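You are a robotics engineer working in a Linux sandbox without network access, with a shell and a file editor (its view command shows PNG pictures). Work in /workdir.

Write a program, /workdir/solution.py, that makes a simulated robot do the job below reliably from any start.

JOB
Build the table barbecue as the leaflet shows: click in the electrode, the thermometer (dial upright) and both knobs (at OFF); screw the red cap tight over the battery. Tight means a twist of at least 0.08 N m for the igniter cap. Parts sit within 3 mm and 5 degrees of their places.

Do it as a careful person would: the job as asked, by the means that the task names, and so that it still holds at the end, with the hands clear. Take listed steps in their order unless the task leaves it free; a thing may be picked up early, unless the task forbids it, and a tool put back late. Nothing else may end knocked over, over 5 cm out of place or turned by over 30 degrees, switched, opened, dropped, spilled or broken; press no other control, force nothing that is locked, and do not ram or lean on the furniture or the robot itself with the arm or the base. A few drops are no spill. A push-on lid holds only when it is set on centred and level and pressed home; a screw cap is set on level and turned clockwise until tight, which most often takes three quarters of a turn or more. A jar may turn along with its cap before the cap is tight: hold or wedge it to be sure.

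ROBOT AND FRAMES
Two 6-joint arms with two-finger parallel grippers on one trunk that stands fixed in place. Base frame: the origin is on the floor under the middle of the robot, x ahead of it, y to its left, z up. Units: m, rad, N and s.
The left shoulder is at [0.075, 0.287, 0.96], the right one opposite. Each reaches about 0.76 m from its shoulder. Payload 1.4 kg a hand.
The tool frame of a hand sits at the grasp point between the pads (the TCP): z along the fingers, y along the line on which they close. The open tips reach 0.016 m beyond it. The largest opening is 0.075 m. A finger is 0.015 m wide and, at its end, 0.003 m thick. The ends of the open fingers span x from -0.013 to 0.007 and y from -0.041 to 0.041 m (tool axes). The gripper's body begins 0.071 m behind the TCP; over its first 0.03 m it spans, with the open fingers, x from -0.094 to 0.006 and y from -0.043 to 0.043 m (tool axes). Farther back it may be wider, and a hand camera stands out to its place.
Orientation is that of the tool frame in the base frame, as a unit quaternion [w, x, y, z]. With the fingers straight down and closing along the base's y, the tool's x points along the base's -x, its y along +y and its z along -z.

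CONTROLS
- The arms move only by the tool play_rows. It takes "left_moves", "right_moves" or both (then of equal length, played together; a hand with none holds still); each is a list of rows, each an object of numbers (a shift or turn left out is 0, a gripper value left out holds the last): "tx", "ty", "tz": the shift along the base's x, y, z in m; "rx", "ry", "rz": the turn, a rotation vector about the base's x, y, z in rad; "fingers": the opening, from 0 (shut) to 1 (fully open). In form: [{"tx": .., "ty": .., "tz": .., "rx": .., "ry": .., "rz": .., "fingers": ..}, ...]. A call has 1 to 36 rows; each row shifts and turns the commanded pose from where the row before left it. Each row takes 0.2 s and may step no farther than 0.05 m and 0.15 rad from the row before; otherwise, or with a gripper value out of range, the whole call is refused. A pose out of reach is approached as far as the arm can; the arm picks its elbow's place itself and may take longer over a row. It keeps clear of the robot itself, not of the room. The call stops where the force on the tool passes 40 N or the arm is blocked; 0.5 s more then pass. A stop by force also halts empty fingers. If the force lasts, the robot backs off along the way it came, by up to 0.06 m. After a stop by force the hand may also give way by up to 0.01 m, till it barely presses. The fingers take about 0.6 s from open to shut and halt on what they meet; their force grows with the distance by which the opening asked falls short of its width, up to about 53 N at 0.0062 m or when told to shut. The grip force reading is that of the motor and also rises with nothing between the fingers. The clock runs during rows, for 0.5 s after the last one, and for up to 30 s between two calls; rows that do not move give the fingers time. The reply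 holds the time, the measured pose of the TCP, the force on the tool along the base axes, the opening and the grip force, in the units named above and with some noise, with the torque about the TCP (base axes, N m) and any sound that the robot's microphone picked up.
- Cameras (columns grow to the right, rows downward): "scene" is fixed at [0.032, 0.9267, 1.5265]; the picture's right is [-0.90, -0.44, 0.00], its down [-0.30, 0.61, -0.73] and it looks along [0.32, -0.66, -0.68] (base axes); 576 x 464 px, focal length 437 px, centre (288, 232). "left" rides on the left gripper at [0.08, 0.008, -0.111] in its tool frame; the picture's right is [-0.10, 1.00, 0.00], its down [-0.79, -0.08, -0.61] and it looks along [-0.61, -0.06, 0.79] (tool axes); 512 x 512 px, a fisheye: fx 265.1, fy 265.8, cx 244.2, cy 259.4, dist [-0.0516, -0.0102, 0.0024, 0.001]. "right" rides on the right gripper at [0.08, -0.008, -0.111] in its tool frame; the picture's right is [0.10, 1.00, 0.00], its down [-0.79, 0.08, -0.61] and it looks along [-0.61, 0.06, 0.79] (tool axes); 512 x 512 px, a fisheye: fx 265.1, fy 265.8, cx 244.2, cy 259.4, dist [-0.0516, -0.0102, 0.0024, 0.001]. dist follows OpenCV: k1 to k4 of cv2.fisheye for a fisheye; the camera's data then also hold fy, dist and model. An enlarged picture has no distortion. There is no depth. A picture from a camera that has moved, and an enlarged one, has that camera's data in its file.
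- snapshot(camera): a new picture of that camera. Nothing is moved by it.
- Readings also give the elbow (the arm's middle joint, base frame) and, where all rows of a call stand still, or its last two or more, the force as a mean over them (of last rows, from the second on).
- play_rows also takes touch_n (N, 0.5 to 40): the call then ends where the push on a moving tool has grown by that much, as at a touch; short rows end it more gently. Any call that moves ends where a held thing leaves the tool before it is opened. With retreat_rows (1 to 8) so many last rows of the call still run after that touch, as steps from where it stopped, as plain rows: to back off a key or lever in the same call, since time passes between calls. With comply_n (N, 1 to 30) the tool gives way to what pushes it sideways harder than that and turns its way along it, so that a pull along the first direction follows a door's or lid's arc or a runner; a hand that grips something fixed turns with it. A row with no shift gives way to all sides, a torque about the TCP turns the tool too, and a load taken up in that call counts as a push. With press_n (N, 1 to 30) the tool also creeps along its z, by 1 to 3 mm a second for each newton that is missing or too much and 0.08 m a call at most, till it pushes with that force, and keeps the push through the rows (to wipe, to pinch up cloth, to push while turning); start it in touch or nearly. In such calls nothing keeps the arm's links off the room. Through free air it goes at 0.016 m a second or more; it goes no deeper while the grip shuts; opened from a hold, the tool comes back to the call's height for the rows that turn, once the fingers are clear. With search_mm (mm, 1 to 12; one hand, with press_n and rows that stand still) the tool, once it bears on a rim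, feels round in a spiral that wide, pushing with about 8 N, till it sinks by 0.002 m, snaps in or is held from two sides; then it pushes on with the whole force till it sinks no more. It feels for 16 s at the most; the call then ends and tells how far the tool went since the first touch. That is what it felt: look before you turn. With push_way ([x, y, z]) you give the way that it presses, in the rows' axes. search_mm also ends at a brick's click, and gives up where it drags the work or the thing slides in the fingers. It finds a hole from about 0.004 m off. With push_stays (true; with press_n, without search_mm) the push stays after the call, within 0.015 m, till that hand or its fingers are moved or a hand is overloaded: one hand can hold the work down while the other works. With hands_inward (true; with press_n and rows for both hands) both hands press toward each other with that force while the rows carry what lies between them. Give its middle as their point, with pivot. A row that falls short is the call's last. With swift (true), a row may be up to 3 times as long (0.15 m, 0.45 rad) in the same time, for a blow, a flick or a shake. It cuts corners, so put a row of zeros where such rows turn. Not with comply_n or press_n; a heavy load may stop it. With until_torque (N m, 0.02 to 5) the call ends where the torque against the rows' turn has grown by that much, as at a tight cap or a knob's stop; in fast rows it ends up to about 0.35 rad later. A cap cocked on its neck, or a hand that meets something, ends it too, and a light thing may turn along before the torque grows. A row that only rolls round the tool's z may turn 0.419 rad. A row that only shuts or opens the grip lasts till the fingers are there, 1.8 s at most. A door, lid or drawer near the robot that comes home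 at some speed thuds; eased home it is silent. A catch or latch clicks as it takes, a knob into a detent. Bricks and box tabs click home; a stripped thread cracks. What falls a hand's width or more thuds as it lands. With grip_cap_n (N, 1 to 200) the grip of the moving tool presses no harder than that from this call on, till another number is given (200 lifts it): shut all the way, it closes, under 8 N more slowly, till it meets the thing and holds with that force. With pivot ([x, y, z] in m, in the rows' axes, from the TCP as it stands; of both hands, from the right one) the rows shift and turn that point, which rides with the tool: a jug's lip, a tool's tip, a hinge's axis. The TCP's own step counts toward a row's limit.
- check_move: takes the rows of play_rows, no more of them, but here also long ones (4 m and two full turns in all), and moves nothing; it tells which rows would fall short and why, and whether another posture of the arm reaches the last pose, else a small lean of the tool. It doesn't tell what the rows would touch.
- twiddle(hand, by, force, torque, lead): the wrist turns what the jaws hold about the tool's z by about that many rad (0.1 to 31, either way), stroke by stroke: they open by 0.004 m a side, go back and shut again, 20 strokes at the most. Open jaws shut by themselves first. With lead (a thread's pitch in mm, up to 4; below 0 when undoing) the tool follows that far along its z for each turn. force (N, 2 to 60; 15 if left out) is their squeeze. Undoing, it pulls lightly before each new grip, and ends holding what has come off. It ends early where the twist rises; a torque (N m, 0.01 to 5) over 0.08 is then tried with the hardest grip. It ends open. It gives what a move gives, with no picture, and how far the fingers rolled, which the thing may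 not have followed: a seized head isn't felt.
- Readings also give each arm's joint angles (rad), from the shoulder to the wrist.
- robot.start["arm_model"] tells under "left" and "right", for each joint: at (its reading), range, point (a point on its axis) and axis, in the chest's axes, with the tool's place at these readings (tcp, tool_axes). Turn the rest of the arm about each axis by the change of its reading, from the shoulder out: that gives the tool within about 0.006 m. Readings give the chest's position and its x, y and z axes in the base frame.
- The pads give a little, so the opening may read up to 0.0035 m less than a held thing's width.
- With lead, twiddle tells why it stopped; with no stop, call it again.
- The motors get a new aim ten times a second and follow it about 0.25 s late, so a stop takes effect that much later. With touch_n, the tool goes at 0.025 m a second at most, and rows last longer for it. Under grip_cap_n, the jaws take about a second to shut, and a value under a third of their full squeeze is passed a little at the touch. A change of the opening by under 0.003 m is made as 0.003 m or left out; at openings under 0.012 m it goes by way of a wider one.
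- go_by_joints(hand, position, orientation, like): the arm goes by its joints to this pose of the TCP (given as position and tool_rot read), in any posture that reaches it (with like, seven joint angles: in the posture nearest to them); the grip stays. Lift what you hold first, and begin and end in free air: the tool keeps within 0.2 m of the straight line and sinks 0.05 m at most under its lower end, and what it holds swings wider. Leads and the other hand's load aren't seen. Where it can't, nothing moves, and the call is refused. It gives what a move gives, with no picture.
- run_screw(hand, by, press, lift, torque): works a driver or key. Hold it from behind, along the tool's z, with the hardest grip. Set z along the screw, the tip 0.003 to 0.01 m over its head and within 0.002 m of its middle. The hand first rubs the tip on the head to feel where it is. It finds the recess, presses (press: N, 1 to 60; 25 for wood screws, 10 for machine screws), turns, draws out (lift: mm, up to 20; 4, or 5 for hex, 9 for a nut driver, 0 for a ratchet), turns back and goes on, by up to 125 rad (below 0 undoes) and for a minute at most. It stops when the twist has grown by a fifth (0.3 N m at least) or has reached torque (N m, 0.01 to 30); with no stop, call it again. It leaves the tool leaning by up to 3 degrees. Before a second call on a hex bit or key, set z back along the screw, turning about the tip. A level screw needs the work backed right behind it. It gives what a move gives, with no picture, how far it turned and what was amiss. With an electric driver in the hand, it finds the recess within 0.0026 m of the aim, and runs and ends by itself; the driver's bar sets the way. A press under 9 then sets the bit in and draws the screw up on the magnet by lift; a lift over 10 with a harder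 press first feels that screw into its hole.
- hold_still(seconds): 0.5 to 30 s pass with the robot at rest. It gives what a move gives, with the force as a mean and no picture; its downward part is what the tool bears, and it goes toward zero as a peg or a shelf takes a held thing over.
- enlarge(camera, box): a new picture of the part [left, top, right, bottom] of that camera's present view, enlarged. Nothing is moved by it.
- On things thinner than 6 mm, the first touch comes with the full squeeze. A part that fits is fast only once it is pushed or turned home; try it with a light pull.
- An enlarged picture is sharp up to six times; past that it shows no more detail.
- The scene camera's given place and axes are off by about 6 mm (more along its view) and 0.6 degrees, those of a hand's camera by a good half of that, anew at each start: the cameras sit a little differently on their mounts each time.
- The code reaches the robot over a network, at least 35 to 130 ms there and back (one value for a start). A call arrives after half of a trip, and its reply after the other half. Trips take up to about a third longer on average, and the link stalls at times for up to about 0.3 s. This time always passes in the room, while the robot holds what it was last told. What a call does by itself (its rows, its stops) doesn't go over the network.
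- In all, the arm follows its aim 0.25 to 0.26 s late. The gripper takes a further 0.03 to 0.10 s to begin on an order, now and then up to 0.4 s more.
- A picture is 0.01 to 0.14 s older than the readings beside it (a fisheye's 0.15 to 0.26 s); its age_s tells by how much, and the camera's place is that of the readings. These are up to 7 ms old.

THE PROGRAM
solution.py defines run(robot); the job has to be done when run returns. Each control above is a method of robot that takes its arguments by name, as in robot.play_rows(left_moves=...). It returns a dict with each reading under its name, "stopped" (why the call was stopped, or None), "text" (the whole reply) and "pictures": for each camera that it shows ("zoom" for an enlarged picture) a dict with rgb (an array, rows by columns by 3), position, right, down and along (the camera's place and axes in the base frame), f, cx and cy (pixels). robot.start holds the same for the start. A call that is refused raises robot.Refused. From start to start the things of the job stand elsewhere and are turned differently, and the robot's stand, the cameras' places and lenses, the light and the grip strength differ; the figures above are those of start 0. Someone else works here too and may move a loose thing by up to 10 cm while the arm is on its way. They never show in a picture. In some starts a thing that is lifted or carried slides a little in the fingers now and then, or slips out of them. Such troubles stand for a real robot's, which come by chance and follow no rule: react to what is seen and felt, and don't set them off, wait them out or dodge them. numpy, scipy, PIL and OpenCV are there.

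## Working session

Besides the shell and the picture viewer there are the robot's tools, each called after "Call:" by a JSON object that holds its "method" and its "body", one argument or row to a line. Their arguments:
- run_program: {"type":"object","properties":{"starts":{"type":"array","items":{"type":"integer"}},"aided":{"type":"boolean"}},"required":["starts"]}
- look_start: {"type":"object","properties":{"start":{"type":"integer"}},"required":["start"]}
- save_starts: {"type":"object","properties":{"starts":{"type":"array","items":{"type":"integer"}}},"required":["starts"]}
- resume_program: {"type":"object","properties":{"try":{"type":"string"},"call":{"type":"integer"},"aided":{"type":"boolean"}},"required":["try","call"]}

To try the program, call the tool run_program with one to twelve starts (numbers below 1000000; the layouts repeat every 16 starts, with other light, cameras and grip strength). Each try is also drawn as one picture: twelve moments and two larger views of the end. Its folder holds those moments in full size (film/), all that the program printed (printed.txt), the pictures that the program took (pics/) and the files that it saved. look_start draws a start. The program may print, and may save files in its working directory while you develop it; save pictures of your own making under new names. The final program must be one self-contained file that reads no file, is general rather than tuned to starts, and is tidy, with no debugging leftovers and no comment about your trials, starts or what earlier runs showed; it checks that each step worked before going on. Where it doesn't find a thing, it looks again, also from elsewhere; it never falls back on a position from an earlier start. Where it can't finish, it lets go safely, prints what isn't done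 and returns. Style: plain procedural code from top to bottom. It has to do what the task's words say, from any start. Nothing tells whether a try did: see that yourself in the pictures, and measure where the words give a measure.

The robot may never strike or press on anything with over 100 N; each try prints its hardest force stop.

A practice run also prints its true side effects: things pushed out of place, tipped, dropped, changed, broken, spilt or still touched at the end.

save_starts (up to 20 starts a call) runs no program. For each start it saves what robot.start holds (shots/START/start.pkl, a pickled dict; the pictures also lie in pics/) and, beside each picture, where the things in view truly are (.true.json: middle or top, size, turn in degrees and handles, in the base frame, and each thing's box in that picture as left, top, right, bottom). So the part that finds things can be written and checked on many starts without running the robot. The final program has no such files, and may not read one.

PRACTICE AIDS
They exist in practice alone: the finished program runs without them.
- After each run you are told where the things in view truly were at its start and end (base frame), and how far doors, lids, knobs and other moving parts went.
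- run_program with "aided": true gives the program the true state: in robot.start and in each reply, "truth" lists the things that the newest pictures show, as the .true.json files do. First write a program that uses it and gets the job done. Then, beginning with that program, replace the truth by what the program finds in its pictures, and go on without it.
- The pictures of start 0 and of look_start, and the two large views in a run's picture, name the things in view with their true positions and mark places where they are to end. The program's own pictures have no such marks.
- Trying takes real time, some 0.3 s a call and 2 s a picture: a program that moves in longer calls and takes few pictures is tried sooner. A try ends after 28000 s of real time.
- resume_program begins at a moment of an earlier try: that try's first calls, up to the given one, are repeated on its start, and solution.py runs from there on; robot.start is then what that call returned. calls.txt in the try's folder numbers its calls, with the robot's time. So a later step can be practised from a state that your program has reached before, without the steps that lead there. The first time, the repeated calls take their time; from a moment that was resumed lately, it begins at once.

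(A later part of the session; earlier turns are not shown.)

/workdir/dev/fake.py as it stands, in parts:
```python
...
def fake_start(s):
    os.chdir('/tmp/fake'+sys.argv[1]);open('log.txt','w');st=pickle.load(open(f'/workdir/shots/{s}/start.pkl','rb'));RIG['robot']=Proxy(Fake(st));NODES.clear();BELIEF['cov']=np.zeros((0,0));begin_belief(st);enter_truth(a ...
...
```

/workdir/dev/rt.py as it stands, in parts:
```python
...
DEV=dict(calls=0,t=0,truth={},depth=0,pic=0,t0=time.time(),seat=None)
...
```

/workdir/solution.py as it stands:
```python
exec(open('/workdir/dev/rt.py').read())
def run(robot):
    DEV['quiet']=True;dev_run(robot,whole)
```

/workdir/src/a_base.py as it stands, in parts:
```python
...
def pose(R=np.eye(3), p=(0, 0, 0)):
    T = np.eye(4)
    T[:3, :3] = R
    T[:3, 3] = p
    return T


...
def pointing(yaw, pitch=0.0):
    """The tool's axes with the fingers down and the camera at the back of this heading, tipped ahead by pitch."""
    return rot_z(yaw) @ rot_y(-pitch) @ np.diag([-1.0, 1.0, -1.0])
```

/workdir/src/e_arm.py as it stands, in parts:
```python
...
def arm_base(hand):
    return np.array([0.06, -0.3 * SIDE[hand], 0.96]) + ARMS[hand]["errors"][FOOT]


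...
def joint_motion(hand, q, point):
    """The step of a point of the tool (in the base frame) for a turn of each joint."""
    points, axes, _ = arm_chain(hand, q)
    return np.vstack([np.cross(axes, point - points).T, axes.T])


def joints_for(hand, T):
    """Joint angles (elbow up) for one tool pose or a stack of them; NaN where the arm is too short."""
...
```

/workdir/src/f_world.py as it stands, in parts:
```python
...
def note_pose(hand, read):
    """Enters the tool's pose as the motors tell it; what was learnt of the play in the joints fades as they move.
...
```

```bash
cd /workdir && cat dev/fake.py | cut -c1-220; sed -n '/^def begin_belief/,/^def /p' src/f_world.py; cat build.py
```

```text
# kinematic stand-in for the robot: checks plans and routes offline
import os,sys;os.environ['OPENBLAS_NUM_THREADS']='1'
os.makedirs('/tmp/fake'+sys.argv[1],exist_ok=True)
exec(open('/workdir/dev/rt.py').read())
class Fake:
    Refused=Exception
    def __init__(s,st): s.start=st;s.t=0;s.T={h:pose(Rotation.from_quat(st[h+'_tool_rot'],scalar_first=True).as_matrix(),st[h+'_position']) for h in HANDS};s.g={h:.075 for h in HANDS};s.low=(1,'')
    def play_rows(s,left_moves=(),right_moves=(),**o):
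        stop=None
        for h,rows in zip(HANDS,(left_moves,right_moves)):
            for r in rows:
                st=np.array([r.get(k,0) for k in('tx','ty','tz','rx','ry','rz')]);assert norm(st[:3])<=.05 and norm(st[3:])<=.15
                s.T[h]=nudge(s.T[h],st);s.t+=.2
                if 'fingers' in r: s.g[h]=r['fingers']*.075 or DEV['width']
                if joint_room(joints_for(h,s.T[h]))<0: print('LIMIT',h,np.round(joint_room(joints_for(h,s.T[h]))*1000),[f.name for f in traceback.extract_stack() if 'src' in f.filename][-6:-2])
        rep=dict(stopped=stop,time_s=s.t,heard='snap' if 'press_n' in o else None)
        for h in HANDS:
            rep.update({h+'_position':s.T[h][:3,3],h+'_tool_rot':Rotation.from_matrix(s.T[h][:3,:3]).as_quat(scalar_first=True),h+'_joint angles':np.insert(joints_for(h,s.T[h]),2,0),h+'_finger_gap':s.g[h],h+'_force':[0,0
        return rep
FRICTION[:]=1e-9;BACKLASH[:]=0
def picture(h,around=None): return dict(hand=h)
def observe(*a,**k): return True
def save(t): pass
def tell(*a): pass
_take=take
def take(n,p): DEV['width']=p['width'];DEV['w']+=p['hand'][0];return _take(n,p)
def fake_start(s):
    os.chdir('/tmp/fake'+sys.argv[1]);open('log.txt','w');st=pickle.load(open(f'/workdir/shots/{s}/start.pkl','rb'));RIG['robot']=Proxy(Fake(st));NODES.clear();BELIEF['cov']=np.zeros((0,0));begin_belief(st);enter_truth(a
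def look_about(h): return {}
def scan(h): pass
def take_bearings(l): return True
def share_in_view(*a): return 1
def find_marks(n,h): return True
def screw_tight(n,s): pass
_grasp3=grasp
def grasp(n,p): DEV['width']=p['width'];DEV['w']+='.';return _grasp3(n,p)
def look_at(*a): return True
def seat_miss(*a): return 0
_lower=lower
def lower(h,aim,*a,**k):
    n=load_of(h)
    if n and DEV.get('floor') is not None: aim=raised(aim,max(0,DEV['floor']-(aim@NODES[n]['T'])[2,3]))
    _lower(h,aim,*a,**k)
_sd=set_down
def set_down(n,h,s): DEV['floor']=(where(h)@s)[2,3];_sd(n,h,s)
_pi=feed_in
def feed_in(n,r): DEV['floor']=(where(host_of(n))@r)[2,3];_pi(n,r)
def check_ends(*a): pass
def check_places(*a): pass
_pa=push_aside
def push_aside(n,p): DEV['width']=.001;DEV['w']+='P';return _pa(n,p)
_fp=fit_part
def fit_part(n,s):
    DEV['w']+=' '+n[:3]+':';t=time.time();_fp(n,s)
    if time.time()-t>20: DEV['w']+=f'({time.time()-t:.0f}s)'
if __name__=='__main__':
    describe_kinds();only=[a for a in sys.argv[1:] if not a.isdigit()]
    for s in [int(a) for a in sys.argv[1:] if a.isdigit()]:
        fake_start(s);DEV['w']='';t=time.time()
        for k in KINDS.values():
            if 'shunned' in k: k['shunned']*=0;k['pushes']=0
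        for k in SEATS:
            for n,seat in zip(things(k),SEATS[k]['seats']):
                if only and k not in only and list(SEATS).index(k)<max(map(list(SEATS).index,only)): set_node(n,host_of(n),seat,SEATED,seat=seat)
                elif only and k not in only: NODES[n]['seat']=seat
        _assemble();clear_hands()
        print(s,DEV['w'],[k for k,_ in open_seats()],f"robot {DEV['t']:.0f}s real {time.time()-t:.0f}",flush=True)
def begin_belief(start):
    """Straight ahead of its shoulder a tool stands about where it is read, however far the joints are off."""
    for arm in ARMS.values():
        arm["places"] = new_places(np.r_[ZERO_ERROR, [0.1 * DEG] * 3, PLAY, [2.5 * MM] * 3])
    note_readings(start)
    for hand, arm in ARMS.items():
        ahead = arm_base(hand) + (0.32, 0, -0.06)
        motion = joint_motion(hand, joints_for(hand, pose(pointing(0), ahead)), ahead)
        A = np.eye(len(BELIEF["cov"]))
        A[np.ix_(arm["places"][FOOT], arm["places"][ZEROS])] = -motion[:3]
        BELIEF["cov"] = A @ BELIEF["cov"] @ A.T
        lens = start["pictures"][hand]
        arm.update(mount=inverse(arm["read"]) @ camera_pose(lens), lens=lens)
        set_node(hand + " camera", hand, arm["mount"], doubt(3.5, 3.5, 0.35, 0.35))
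    set_node("table", None, shift(0, 0, 0.74), doubt(0, 5, 0, 0))


def things(*kinds):
import glob,re,sys
s='\n\n\n'.join(open(f).read().strip('\n') for f in sorted(glob.glob('/workdir/src/[a-z]_*.py')))+'\n'
s=re.sub(r'^ *REPORT\w*\(.*\n','',s,flags=re.M)
open(sys.argv[1] if len(sys.argv)>1 else '/workdir/solution.py','w').write(s)
print(len(s.splitlines()),'lines; longest',max(map(len,s.splitlines())))
```

```bash
cd /workdir && python - <<'E'
s=open('dev/fake.py').read()
s=s.replace("        fake_start(s);DEV['w']='';t=time.time()\n","""        for a in ARMS.values(): a['errors'][:]=0
        fake_start(s);DEV['w']='';t=time.time()
        for h,a in ARMS.items():
            z=np.r_[0,0,0,float(os.environ.get('Q4',0)),0,0]*DEG;ah=arm_base(h)+(.32,0,-.06);a['errors'][FOOT]=-joint_motion(h,joints_for(h,pose(pointing(0),ah)),ah)[:3]@z;a['errors'][ZEROS]=z;note_pose(h,a['read'])
""")
open('dev/fake.py','w').write(s)
E
(Q4=4 OMP_NUM_THREADS=1 python dev/fake.py 0 1 2 3 4 5 6 7 > /tmp/f1.txt 2>&1 &) ; Q4=4 OMP_NUM_THREADS=1 timeout 570 python dev/fake.py 8 9 10 11 12 13 14 15 > /tmp/f2.txt 2>&1; cat /tmp/f1.txt /tmp/f2.txt | cut -c1-230
```

```text
0  ele:r.l. cup:l.l. bur:r.l. bur:r.l. ten:l. ten:r.l. ten:l. gra:l. gra:l. kno:l. kno:r. bat:r. cap:r.l. hoo:l.l. the:r.l. [] robot 866s real 44
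1  ele:Pl.r.l. cup:l.l. bur:r.l. bur:r.l. ten:l. ten:r.l. ten:Pl.l. gra:l. gra:l. kno:l. kno:l. bat:l. cap:r.l. hoo:l.l. the:r.l.l.. [] robot 973s real 50
2  ele:l.r.l. cup:l. bur:r.l. bur:r.l. ten:l. ten:l.l. ten:r.l. gra:l. gra:l. kno:l. kno:r.l. bat:l. cap:l. hoo:l. the:r.l.. [] robot 872s real 43
3  ele:l.l. cup:l. bur:r.l. bur:r.l. ten:r.l. ten:r.l. ten:Pl.l. gra:l. gra:l. kno:l. kno:r. bat:l. cap:r.l. hoo:l.l. the:l.. [] robot 934s real 37
4  ele:r.r.l. cup:l. bur:r.l. bur:r.l. ten:l. ten:l. ten:r.l. gra:l. gra:l. kno:l. kno:l. bat:l. cap:r.l. hoo:l.l. the:l. [] robot 879s real 47
5  ele:r.l. cup:l. bur:r. bur:r.l. ten:r. ten:r. ten:Pr.l. gra:l. gra:l. kno:l. kno:r. bat:r. cap:l. hoo:l. the:r. [] robot 745s real 25
6  ele:l. cup:l. bur:r.l. bur:r.l. ten:l. ten:l. ten:Pl. gra:l. gra:l. kno:l. kno:l. bat:l. cap:r.l. hoo:l. the:r.l. [] robot 770s real 46
LIMIT left -2.0 ['travel', '<genexpr>', 'follow', 'drive']
LIMIT left -2.0 ['travel', '<genexpr>', 'follow', 'drive']
8  ele:l. cup:l. bur:r.l. bur:r.l. ten:r.l. ten:l. ten:r.l. gra:l. gra:l. kno:l. kno:l. bat:l. cap:r.l. hoo:l. the:r.l.. [] robot 856s real 30
9  ele:l.r.l. cup:l. bur:r.l. bur:r.l. ten:l. ten:r.l. ten:Pl. gra:l. gra:l. kno:l. kno:l. bat:l. cap:r.l. hoo:l. the:l.. [] robot 839s real 43
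10  ele:l.l. cup:l. bur:r.l. bur:r.l. ten:l. ten:r.l. ten:Pl. gra:l. gra:l. kno:l. kno:l. bat:l. cap:r.l. hoo:l. the:l. [] robot 801s real 31
11  ele:r.l. cup:l. bur:r.l. bur:r.l. ten:l. ten:r.l. ten:Pl. gra:l. gra:l. kno:l. kno:r. bat:r. cap:l. hoo:l. the:r.l.. [] robot 842s real 42
LIMIT left -12.0 ['travel', '<genexpr>', 'follow', 'drive']
LIMIT left -29.0 ['travel', '<genexpr>', 'follow', 'drive']
LIMIT left -46.0 ['travel', '<genexpr>', 'follow', 'drive']
LIMIT left -64.0 ['travel', '<genexpr>', 'follow', 'drive']
LIMIT left -64.0 ['travel', '<genexpr>', 'follow', 'drive']
LIMIT left -59.0 ['travel', '<genexpr>', 'follow', 'drive']
LIMIT left -58.0 ['travel', '<genexpr>', 'follow', 'drive']
LIMIT left -62.0 ['travel', '<genexpr>', 'follow', 'drive']
LIMIT left -64.0 ['travel', '<genexpr>', 'follow', 'drive']
LIMIT left -64.0 ['travel', '<genexpr>', 'follow', 'drive']
LIMIT left -64.0 ['travel', '<genexpr>', 'follow', 'drive']
LIMIT left -64.0 ['travel', '<genexpr>', 'follow', 'drive']
LIMIT left -64.0 ['fit_part', 'set_down', 'glide', 'drive']
LIMIT left -64.0 ['fit_part', 'set_down', 'glide', 'drive']
LIMIT left -64.0 ['fit_part', 'set_down', 'glide', 'drive']
LIMIT left -64.0 ['fit_part', 'set_down', 'glide', 'drive']
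LIMIT left -64.0 ['fit_part', 'set_down', 'glide', 'drive']
LIMIT left -61.0 ['set_down', 'lower', 'shove', 'drive']
LIMIT left -61.0 ['set_down', 'lower', 'shove', 'drive']
LIMIT left -61.0 ['set_down', 'lower', 'shove', 'drive']
LIMIT left -59.0 ['set_down', 'lower', 'shove', 'drive']
LIMIT left -59.0 ['set_down', 'lower', 'shove', 'drive']
LIMIT left -59.0 ['set_down', 'lower', 'shove', 'drive']
LIMIT left -56.0 ['set_down', 'lower', 'shove', 'drive']
LIMIT left -56.0 ['set_down', 'lower', 'shove', 'drive']
LIMIT left -56.0 ['set_down', 'lower', 'shove', 'drive']
LIMIT left -54.0 ['set_down', 'lower', 'shove', 'drive']
LIMIT left -54.0 ['set_down', 'lower', 'shove', 'drive']
LIMIT left -54.0 ['set_down', 'lower', 'shove', 'drive']
LIMIT left -54.0 ['fit_part', 'set_down', 'let_go', 'set_fingers']
LIMIT left -54.0 ['fit_part', 'set_down', 'let_go', 'set_fingers']
LIMIT left -54.0 ['set_down', 'let_go', 'glide', 'drive']
LIMIT left -54.0 ['set_down', 'let_go', 'glide', 'drive']
LIMIT left -54.0 ['set_down', 'let_go', 'glide', 'drive']
LIMIT left -54.0 ['set_down', 'let_go', 'glide', 'drive']
LIMIT left -54.0 ['set_down', 'let_go', 'glide', 'drive']
LIMIT left -54.0 ['set_down', 'let_go', 'glide', 'drive']
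LIMIT left -54.0 ['set_down', 'let_go', 'glide', 'drive']
LIMIT left -54.0 ['set_down', 'let_go', 'glide', 'drive']
LIMIT left -54.0 ['set_down', 'let_go', 'glide', 'drive']
LIMIT left -54.0 ['set_down', 'let_go', 'glide', 'drive']
LIMIT left -54.0 ['take', 'grasp', 'travel', 'set_fingers']
LIMIT left -49.0 ['travel', '<genexpr>', 'follow', 'drive']
LIMIT left -52.0 ['travel', '<genexpr>', 'follow', 'drive']
LIMIT left -54.0 ['travel', '<genexpr>', 'follow', 'drive']
LIMIT left -54.0 ['travel', '<genexpr>', 'follow', 'drive']
LIMIT left -35.0 ['travel', '<genexpr>', 'follow', 'drive']
LIMIT left -16.0 ['travel', '<genexpr>', 'follow', 'drive']
12  ele:l.l. cup:l. bur:r.l. bur:r.l. ten:l. ten:r.l. ten:Pl. gra:l. gra:l. kno:l. kno:l. bat:r. cap:l.l. hoo:l. the:l. [] robot 807s real 41
13  ele:r.l.l. cup:l. bur:r.l. bur:r.l. ten:l. ten:r.l. ten:r.l. gra:l. gra:l. kno:l. kno:r. bat:l. cap:r.l. hoo:l.l. the:l. [] robot 910s real 43
14  ele:l.l.l. cup:l. bur:r.l. bur:r.l. ten:l. ten:l. ten:l. gra:l. gra:l. kno:l. kno:l. bat:l. cap:l. hoo:l. the:l. [] robot 769s real 34
15  ele:l.l. cup:l. bur:r.l. bur:r.l. ten:l. ten:r.l. ten:l. gra:l. gra:l. kno:l. kno:l. bat:l. cap:r.l. hoo:l. the:l. [] robot 777s real 30
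```

```bash
cd /workdir && sed -i 's/joints_for(h,s.T\[h\])/joints_for(h,shift(*ARMS[h]["errors"][FOOT])@s.T[h])/g' dev/fake.py; tail -2 /tmp/f1.txt | cut -c1-200;  (Q4=-7 OMP_NUM_THREADS=1 python dev/fake.py 0 1 2 3 4 5 6 7 > /tmp/f1.txt 2>&1 &) ; Q4=4 OMP_NUM_THREADS=1 timeout 570 python dev/fake.py 12 | uniq | tail -4 | cut -c1-200;  Q4=-7 OMP_NUM_THREADS=1 timeout 520 python dev/fake.py 8 9 10 11 12 13 14 15 > /tmp/f2.txt 2>&1; sleep 20; cat /tmp/f1.txt /tmp/f2.txt | uniq | cut -c1-200 | head -50
```

```text
5  ele:r.l. cup:l. bur:r. bur:r.l. ten:r. ten:r. ten:Pr.l. gra:l. gra:l. kno:l. kno:r. bat:r. cap:l. hoo:l. the:r. [] robot 745s real 25
6  ele:l. cup:l. bur:r.l. bur:r.l. ten:l. ten:l. ten:Pl. gra:l. gra:l. kno:l. kno:l. bat:l. cap:r.l. hoo:l. the:r.l. [] robot 770s real 46
12  ele:l.l. cup:l. bur:r.l. bur:r.l. ten:l. ten:r.l. ten:Pl. gra:l. gra:l. kno:l. kno:l. bat:r. cap:l.l. hoo:l. the:l. [] robot 806s real 49
0  ele:r.l. cup:l.l. bur:r.l. bur:r.l. ten:l. ten:r.l. ten:l.l. gra:l. gra:l. kno:l. kno:r.l. bat:r. cap:r.l. hoo:l.l. the:r.l.. [] robot 916s real 53
1  ele:Pl.r.l. cup:l.l. bur:r.l. bur:r.l. ten:l. ten:r.l. ten:Pl.l. gra:l. gra:l. kno:l. kno:l. bat:l. cap:r.l. hoo:l.l. the:r.l.l.. [] robot 947s real 39
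tent: there is no way to hold it
2  ele:l.r.l. cup:l. bur:r.l. bur:r.l. ten:l. ten:Pl.l. ten: ten: ten: ten: ten: ten: gra:l. gra:l. kno:l. kno:r.l. bat:l. cap:l. hoo:l. the:r.l.l.. [] robot 874s real 37
3  ele:Pl.l. cup:l. bur:r.l. bur:r.l. ten:r.l. ten:r.l. gra:l. gra:l. kno:l. kno:r.l. bat:l. cap:r.l. hoo:l.l. the:l.. [] robot 885s real 33

8  ele:l. cup:l. bur:r.l. bur:r.l. ten:l. ten:r.l. ten:r.l. gra:l. gra:l. kno:l. kno:l. bat:l. cap:r.l. hoo:l. the:r.l... [] robot 830s real 26
9  ele:r.r.l. cup:l. bur:r.l. bur:r.l. ten:l. ten:r.l. ten:Pl. gra:l. gra:l. kno:l. kno:r. bat:l. cap:r.l. hoo:l. the:l. [] robot 818s real 35
10  ele:l.l. cup:l. bur:r.l. bur:r.l. ten:l. ten:r.l. ten:Pl.l. gra:l. gra:l. kno:l. kno:l. bat:l. cap:r.l. hoo:l. the:l. [] robot 826s real 27
11  ele:r.l. cup:l. bur:r.l. bur:r.l. ten:l. ten:r.l. ten:Pr.l. gra:l. gra:l. kno:l. kno:r. bat:r. cap:l. hoo:l. the:r.l.. [] robot 850s real 35
12  ele:r.l. cup:l. bur:r.l. bur:r.l. ten:l. ten:r.l. ten:Pl. gra:l. gra:l. kno:l. kno:l. bat:r. cap:l.l. hoo:l. the:l. [] robot 806s real 38
13  ele:r.l.l. cup:l. bur:r.l. bur:r.l. ten:l. ten:r.l. ten:r.l. gra:l. gra:l. kno:l. kno:r. bat:l. cap:r.l. hoo:l.l. the:r.l.. [] robot 926s real 38
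14  ele:l.l.l. cup:l. bur:r.l. bur:r.l. ten:l. ten:r.l. ten:Pl. gra:l. gra:l. kno:l. kno:l. bat:l. cap:r.l. hoo:l. the:l.. [] robot 843s real 39
15  ele:r.r.l. cup:l. bur:r.l. bur:r.l. ten:l. ten:r.l. ten:l.l. gra:l. gra:l. kno:l. kno:l. bat:l. cap:r.l. hoo:l. the:l.. [] robot 840s real 28
```

```bash
cd /workdir; pgrep -af fake.py; echo; cat /tmp/f1.txt | cut -c1-250; echo; cat /tmp/f2.txt | cut -c1-250; wc -l src/[a-z]_*.py; cat build.py
```

```text
0  ele:r.l. cup:l.l. bur:r.l. bur:r.l. ten:l. ten:r.l. ten:l.l. gra:l. gra:l. kno:l. kno:r.l. bat:r. cap:r.l. hoo:l.l. the:r.l.. [] robot 916s real 53
1  ele:Pl.r.l. cup:l.l. bur:r.l. bur:r.l. ten:l. ten:r.l. ten:Pl.l. gra:l. gra:l. kno:l. kno:l. bat:l. cap:r.l. hoo:l.l. the:r.l.l.. [] robot 947s real 39
tent: there is no way to hold it
tent: there is no way to hold it
tent: there is no way to hold it
tent: there is no way to hold it
tent: there is no way to hold it
tent: there is no way to hold it
2  ele:l.r.l. cup:l. bur:r.l. bur:r.l. ten:l. ten:Pl.l. ten: ten: ten: ten: ten: ten: gra:l. gra:l. kno:l. kno:r.l. bat:l. cap:l. hoo:l. the:r.l.l.. [] robot 874s real 37
3  ele:Pl.l. cup:l. bur:r.l. bur:r.l. ten:r.l. ten:r.l. gra:l. gra:l. kno:l. kno:r.l. bat:l. cap:r.l. hoo:l.l. the:l.. [] robot 885s real 33
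7  ele:l.l. cup:l. bur:r.l. bur:r.l. ten:l. ten:l.

8  ele:l. cup:l. bur:r.l. bur:r.l. ten:l. ten:r.l. ten:r.l. gra:l. gra:l. kno:l. kno:l. bat:l. cap:r.l. hoo:l. the:r.l... [] robot 830s real 26
9  ele:r.r.l. cup:l. bur:r.l. bur:r.l. ten:l. ten:r.l. ten:Pl. gra:l. gra:l. kno:l. kno:r. bat:l. cap:r.l. hoo:l. the:l. [] robot 818s real 35
10  ele:l.l. cup:l. bur:r.l. bur:r.l. ten:l. ten:r.l. ten:Pl.l. gra:l. gra:l. kno:l. kno:l. bat:l. cap:r.l. hoo:l. the:l. [] robot 826s real 27
11  ele:r.l. cup:l. bur:r.l. bur:r.l. ten:l. ten:r.l. ten:Pr.l. gra:l. gra:l. kno:l. kno:r. bat:r. cap:l. hoo:l. the:r.l.. [] robot 850s real 35
12  ele:r.l. cup:l. bur:r.l. bur:r.l. ten:l. ten:r.l. ten:Pl. gra:l. gra:l. kno:l. kno:l. bat:r. cap:l.l. hoo:l. the:l. [] robot 806s real 38
13  ele:r.l.l. cup:l. bur:r.l. bur:r.l. ten:l. ten:r.l. ten:r.l. gra:l. gra:l. kno:l. kno:r. bat:l. cap:r.l. hoo:l.l. the:r.l.. [] robot 926s real 38
14  ele:l.l.l. cup:l. bur:r.l. bur:r.l. ten:l. ten:r.l. ten:Pl. gra:l. gra:l. kno:l. kno:l. bat:l. cap:r.l. hoo:l. the:l.. [] robot 843s real 39
15  ele:r.r.l. cup:l. bur:r.l. bur:r.l. ten:l. ten:r.l. ten:l.l. gra:l. gra:l. kno:l. kno:l. bat:l. cap:r.l. hoo:l. the:l.. [] robot 840s real 28
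   108 src/a_base.py
   110 src/b_mesh.py
   247 src/c_models.py
   198 src/d_fit.py
    90 src/e_arm.py
   229 src/f_world.py
   345 src/g_motion.py
   183 src/h_sight.py
   431 src/i_find.py
   130 src/i_gone.py
   330 src/j_plan.py
   335 src/k_handle.py
   101 src/l_turn.py
   230 src/m_job.py
  3067 total
import glob,re,sys
s='\n\n\n'.join(open(f).read().strip('\n') for f in sorted(glob.glob('/workdir/src/[a-z]_*.py')))+'\n'
s=re.sub(r'^ *REPORT\w*\(.*\n','',s,flags=re.M)
open(sys.argv[1] if len(sys.argv)>1 else '/workdir/solution.py','w').write(s)
print(len(s.splitlines()),'lines; longest',max(map(len,s.splitlines())))
```

```bash
cd /workdir; cat dev/fake.py
```

```text
# kinematic stand-in for the robot: checks plans and routes offline
import os,sys;os.environ['OPENBLAS_NUM_THREADS']='1'
os.makedirs('/tmp/fake'+sys.argv[1],exist_ok=True)
exec(open('/workdir/dev/rt.py').read())
class Fake:
    Refused=Exception
    def __init__(s,st): s.start=st;s.t=0;s.T={h:pose(Rotation.from_quat(st[h+'_tool_rot'],scalar_first=True).as_matrix(),st[h+'_position']) for h in HANDS};s.g={h:.075 for h in HANDS};s.low=(1,'')
    def play_rows(s,left_moves=(),right_moves=(),**o):
        stop=None
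        for h,rows in zip(HANDS,(left_moves,right_moves)):
            for r in rows:
                st=np.array([r.get(k,0) for k in('tx','ty','tz','rx','ry','rz')]);assert norm(st[:3])<=.05 and norm(st[3:])<=.15
                s.T[h]=nudge(s.T[h],st);s.t+=.2
                if 'fingers' in r: s.g[h]=r['fingers']*.075 or DEV['width']
                if joint_room(joints_for(h,shift(*ARMS[h]["errors"][FOOT])@s.T[h]))<0: print('LIMIT',h,np.round(joint_room(joints_for(h,shift(*ARMS[h]["errors"][FOOT])@s.T[h]))*1000),[f.name for f in traceback.extract_stack() if 'src' in f.filename][-6:-2])
        rep=dict(stopped=stop,time_s=s.t,heard='snap' if 'press_n' in o else None)
        for h in HANDS:
            rep.update({h+'_position':s.T[h][:3,3],h+'_tool_rot':Rotation.from_matrix(s.T[h][:3,:3]).as_quat(scalar_first=True),h+'_joint angles':np.insert(joints_for(h,shift(*ARMS[h]["errors"][FOOT])@s.T[h]),2,0),h+'_finger_gap':s.g[h],h+'_force':[0,0,0],h+'_wrist_torque':[0,0,0],h+'_gripper_force':0})
        return rep
FRICTION[:]=1e-9;BACKLASH[:]=0
def picture(h,around=None): return dict(hand=h)
def observe(*a,**k): return True
def save(t): pass
def tell(*a): pass
_take=take
def take(n,p): DEV['width']=p['width'];DEV['w']+=p['hand'][0];return _take(n,p)
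def fake_start(s):
    os.chdir('/tmp/fake'+sys.argv[1]);open('log.txt','w');st=pickle.load(open(f'/workdir/shots/{s}/start.pkl','rb'));RIG['robot']=Proxy(Fake(st));NODES.clear();BELIEF['cov']=np.zeros((0,0));begin_belief(st);enter_truth(all_truth(s),s)
def look_about(h): return {}
def scan(h): pass
def take_bearings(l): return True
def share_in_view(*a): return 1
def find_marks(n,h): return True
def screw_tight(n,s): pass
_grasp3=grasp
def grasp(n,p): DEV['width']=p['width'];DEV['w']+='.';return _grasp3(n,p)
def look_at(*a): return True
def seat_miss(*a): return 0
_lower=lower
def lower(h,aim,*a,**k):
    n=load_of(h)
    if n and DEV.get('floor') is not None: aim=raised(aim,max(0,DEV['floor']-(aim@NODES[n]['T'])[2,3]))
    _lower(h,aim,*a,**k)
_sd=set_down
def set_down(n,h,s): DEV['floor']=(where(h)@s)[2,3];_sd(n,h,s)
_pi=feed_in
def feed_in(n,r): DEV['floor']=(where(host_of(n))@r)[2,3];_pi(n,r)
def check_ends(*a): pass
def check_places(*a): pass
_pa=push_aside
def push_aside(n,p): DEV['width']=.001;DEV['w']+='P';return _pa(n,p)
_fp=fit_part
def fit_part(n,s):
    DEV['w']+=' '+n[:3]+':';t=time.time();_fp(n,s)
    if time.time()-t>20: DEV['w']+=f'({time.time()-t:.0f}s)'
if __name__=='__main__':
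    describe_kinds();only=[a for a in sys.argv[1:] if not a.isdigit()]
    for s in [int(a) for a in sys.argv[1:] if a.isdigit()]:
        for a in ARMS.values(): a['errors'][:]=0
        fake_start(s);DEV['w']='';t=time.time()
        for h,a in ARMS.items():
            z=np.r_[0,0,0,float(os.environ.get('Q4',0)),0,0]*DEG;ah=arm_base(h)+(.32,0,-.06);a['errors'][FOOT]=-joint_motion(h,joints_for(h,pose(pointing(0),ah)),ah)[:3]@z;a['errors'][ZEROS]=z;note_pose(h,a['read'])
        for k in KINDS.values():
            if 'shunned' in k: k['shunned']*=0;k['pushes']=0
        for k in SEATS:
            for n,seat in zip(things(k),SEATS[k]['seats']):
                if only and k not in only and list(SEATS).index(k)<max(map(list(SEATS).index,only)): set_node(n,host_of(n),seat,SEATED,seat=seat)
                elif only and k not in only: NODES[n]['seat']=seat
        _assemble();clear_hands()
        print(s,DEV['w'],[k for k,_ in open_seats()],f"robot {DEV['t']:.0f}s real {time.time()-t:.0f}",flush=True)
```

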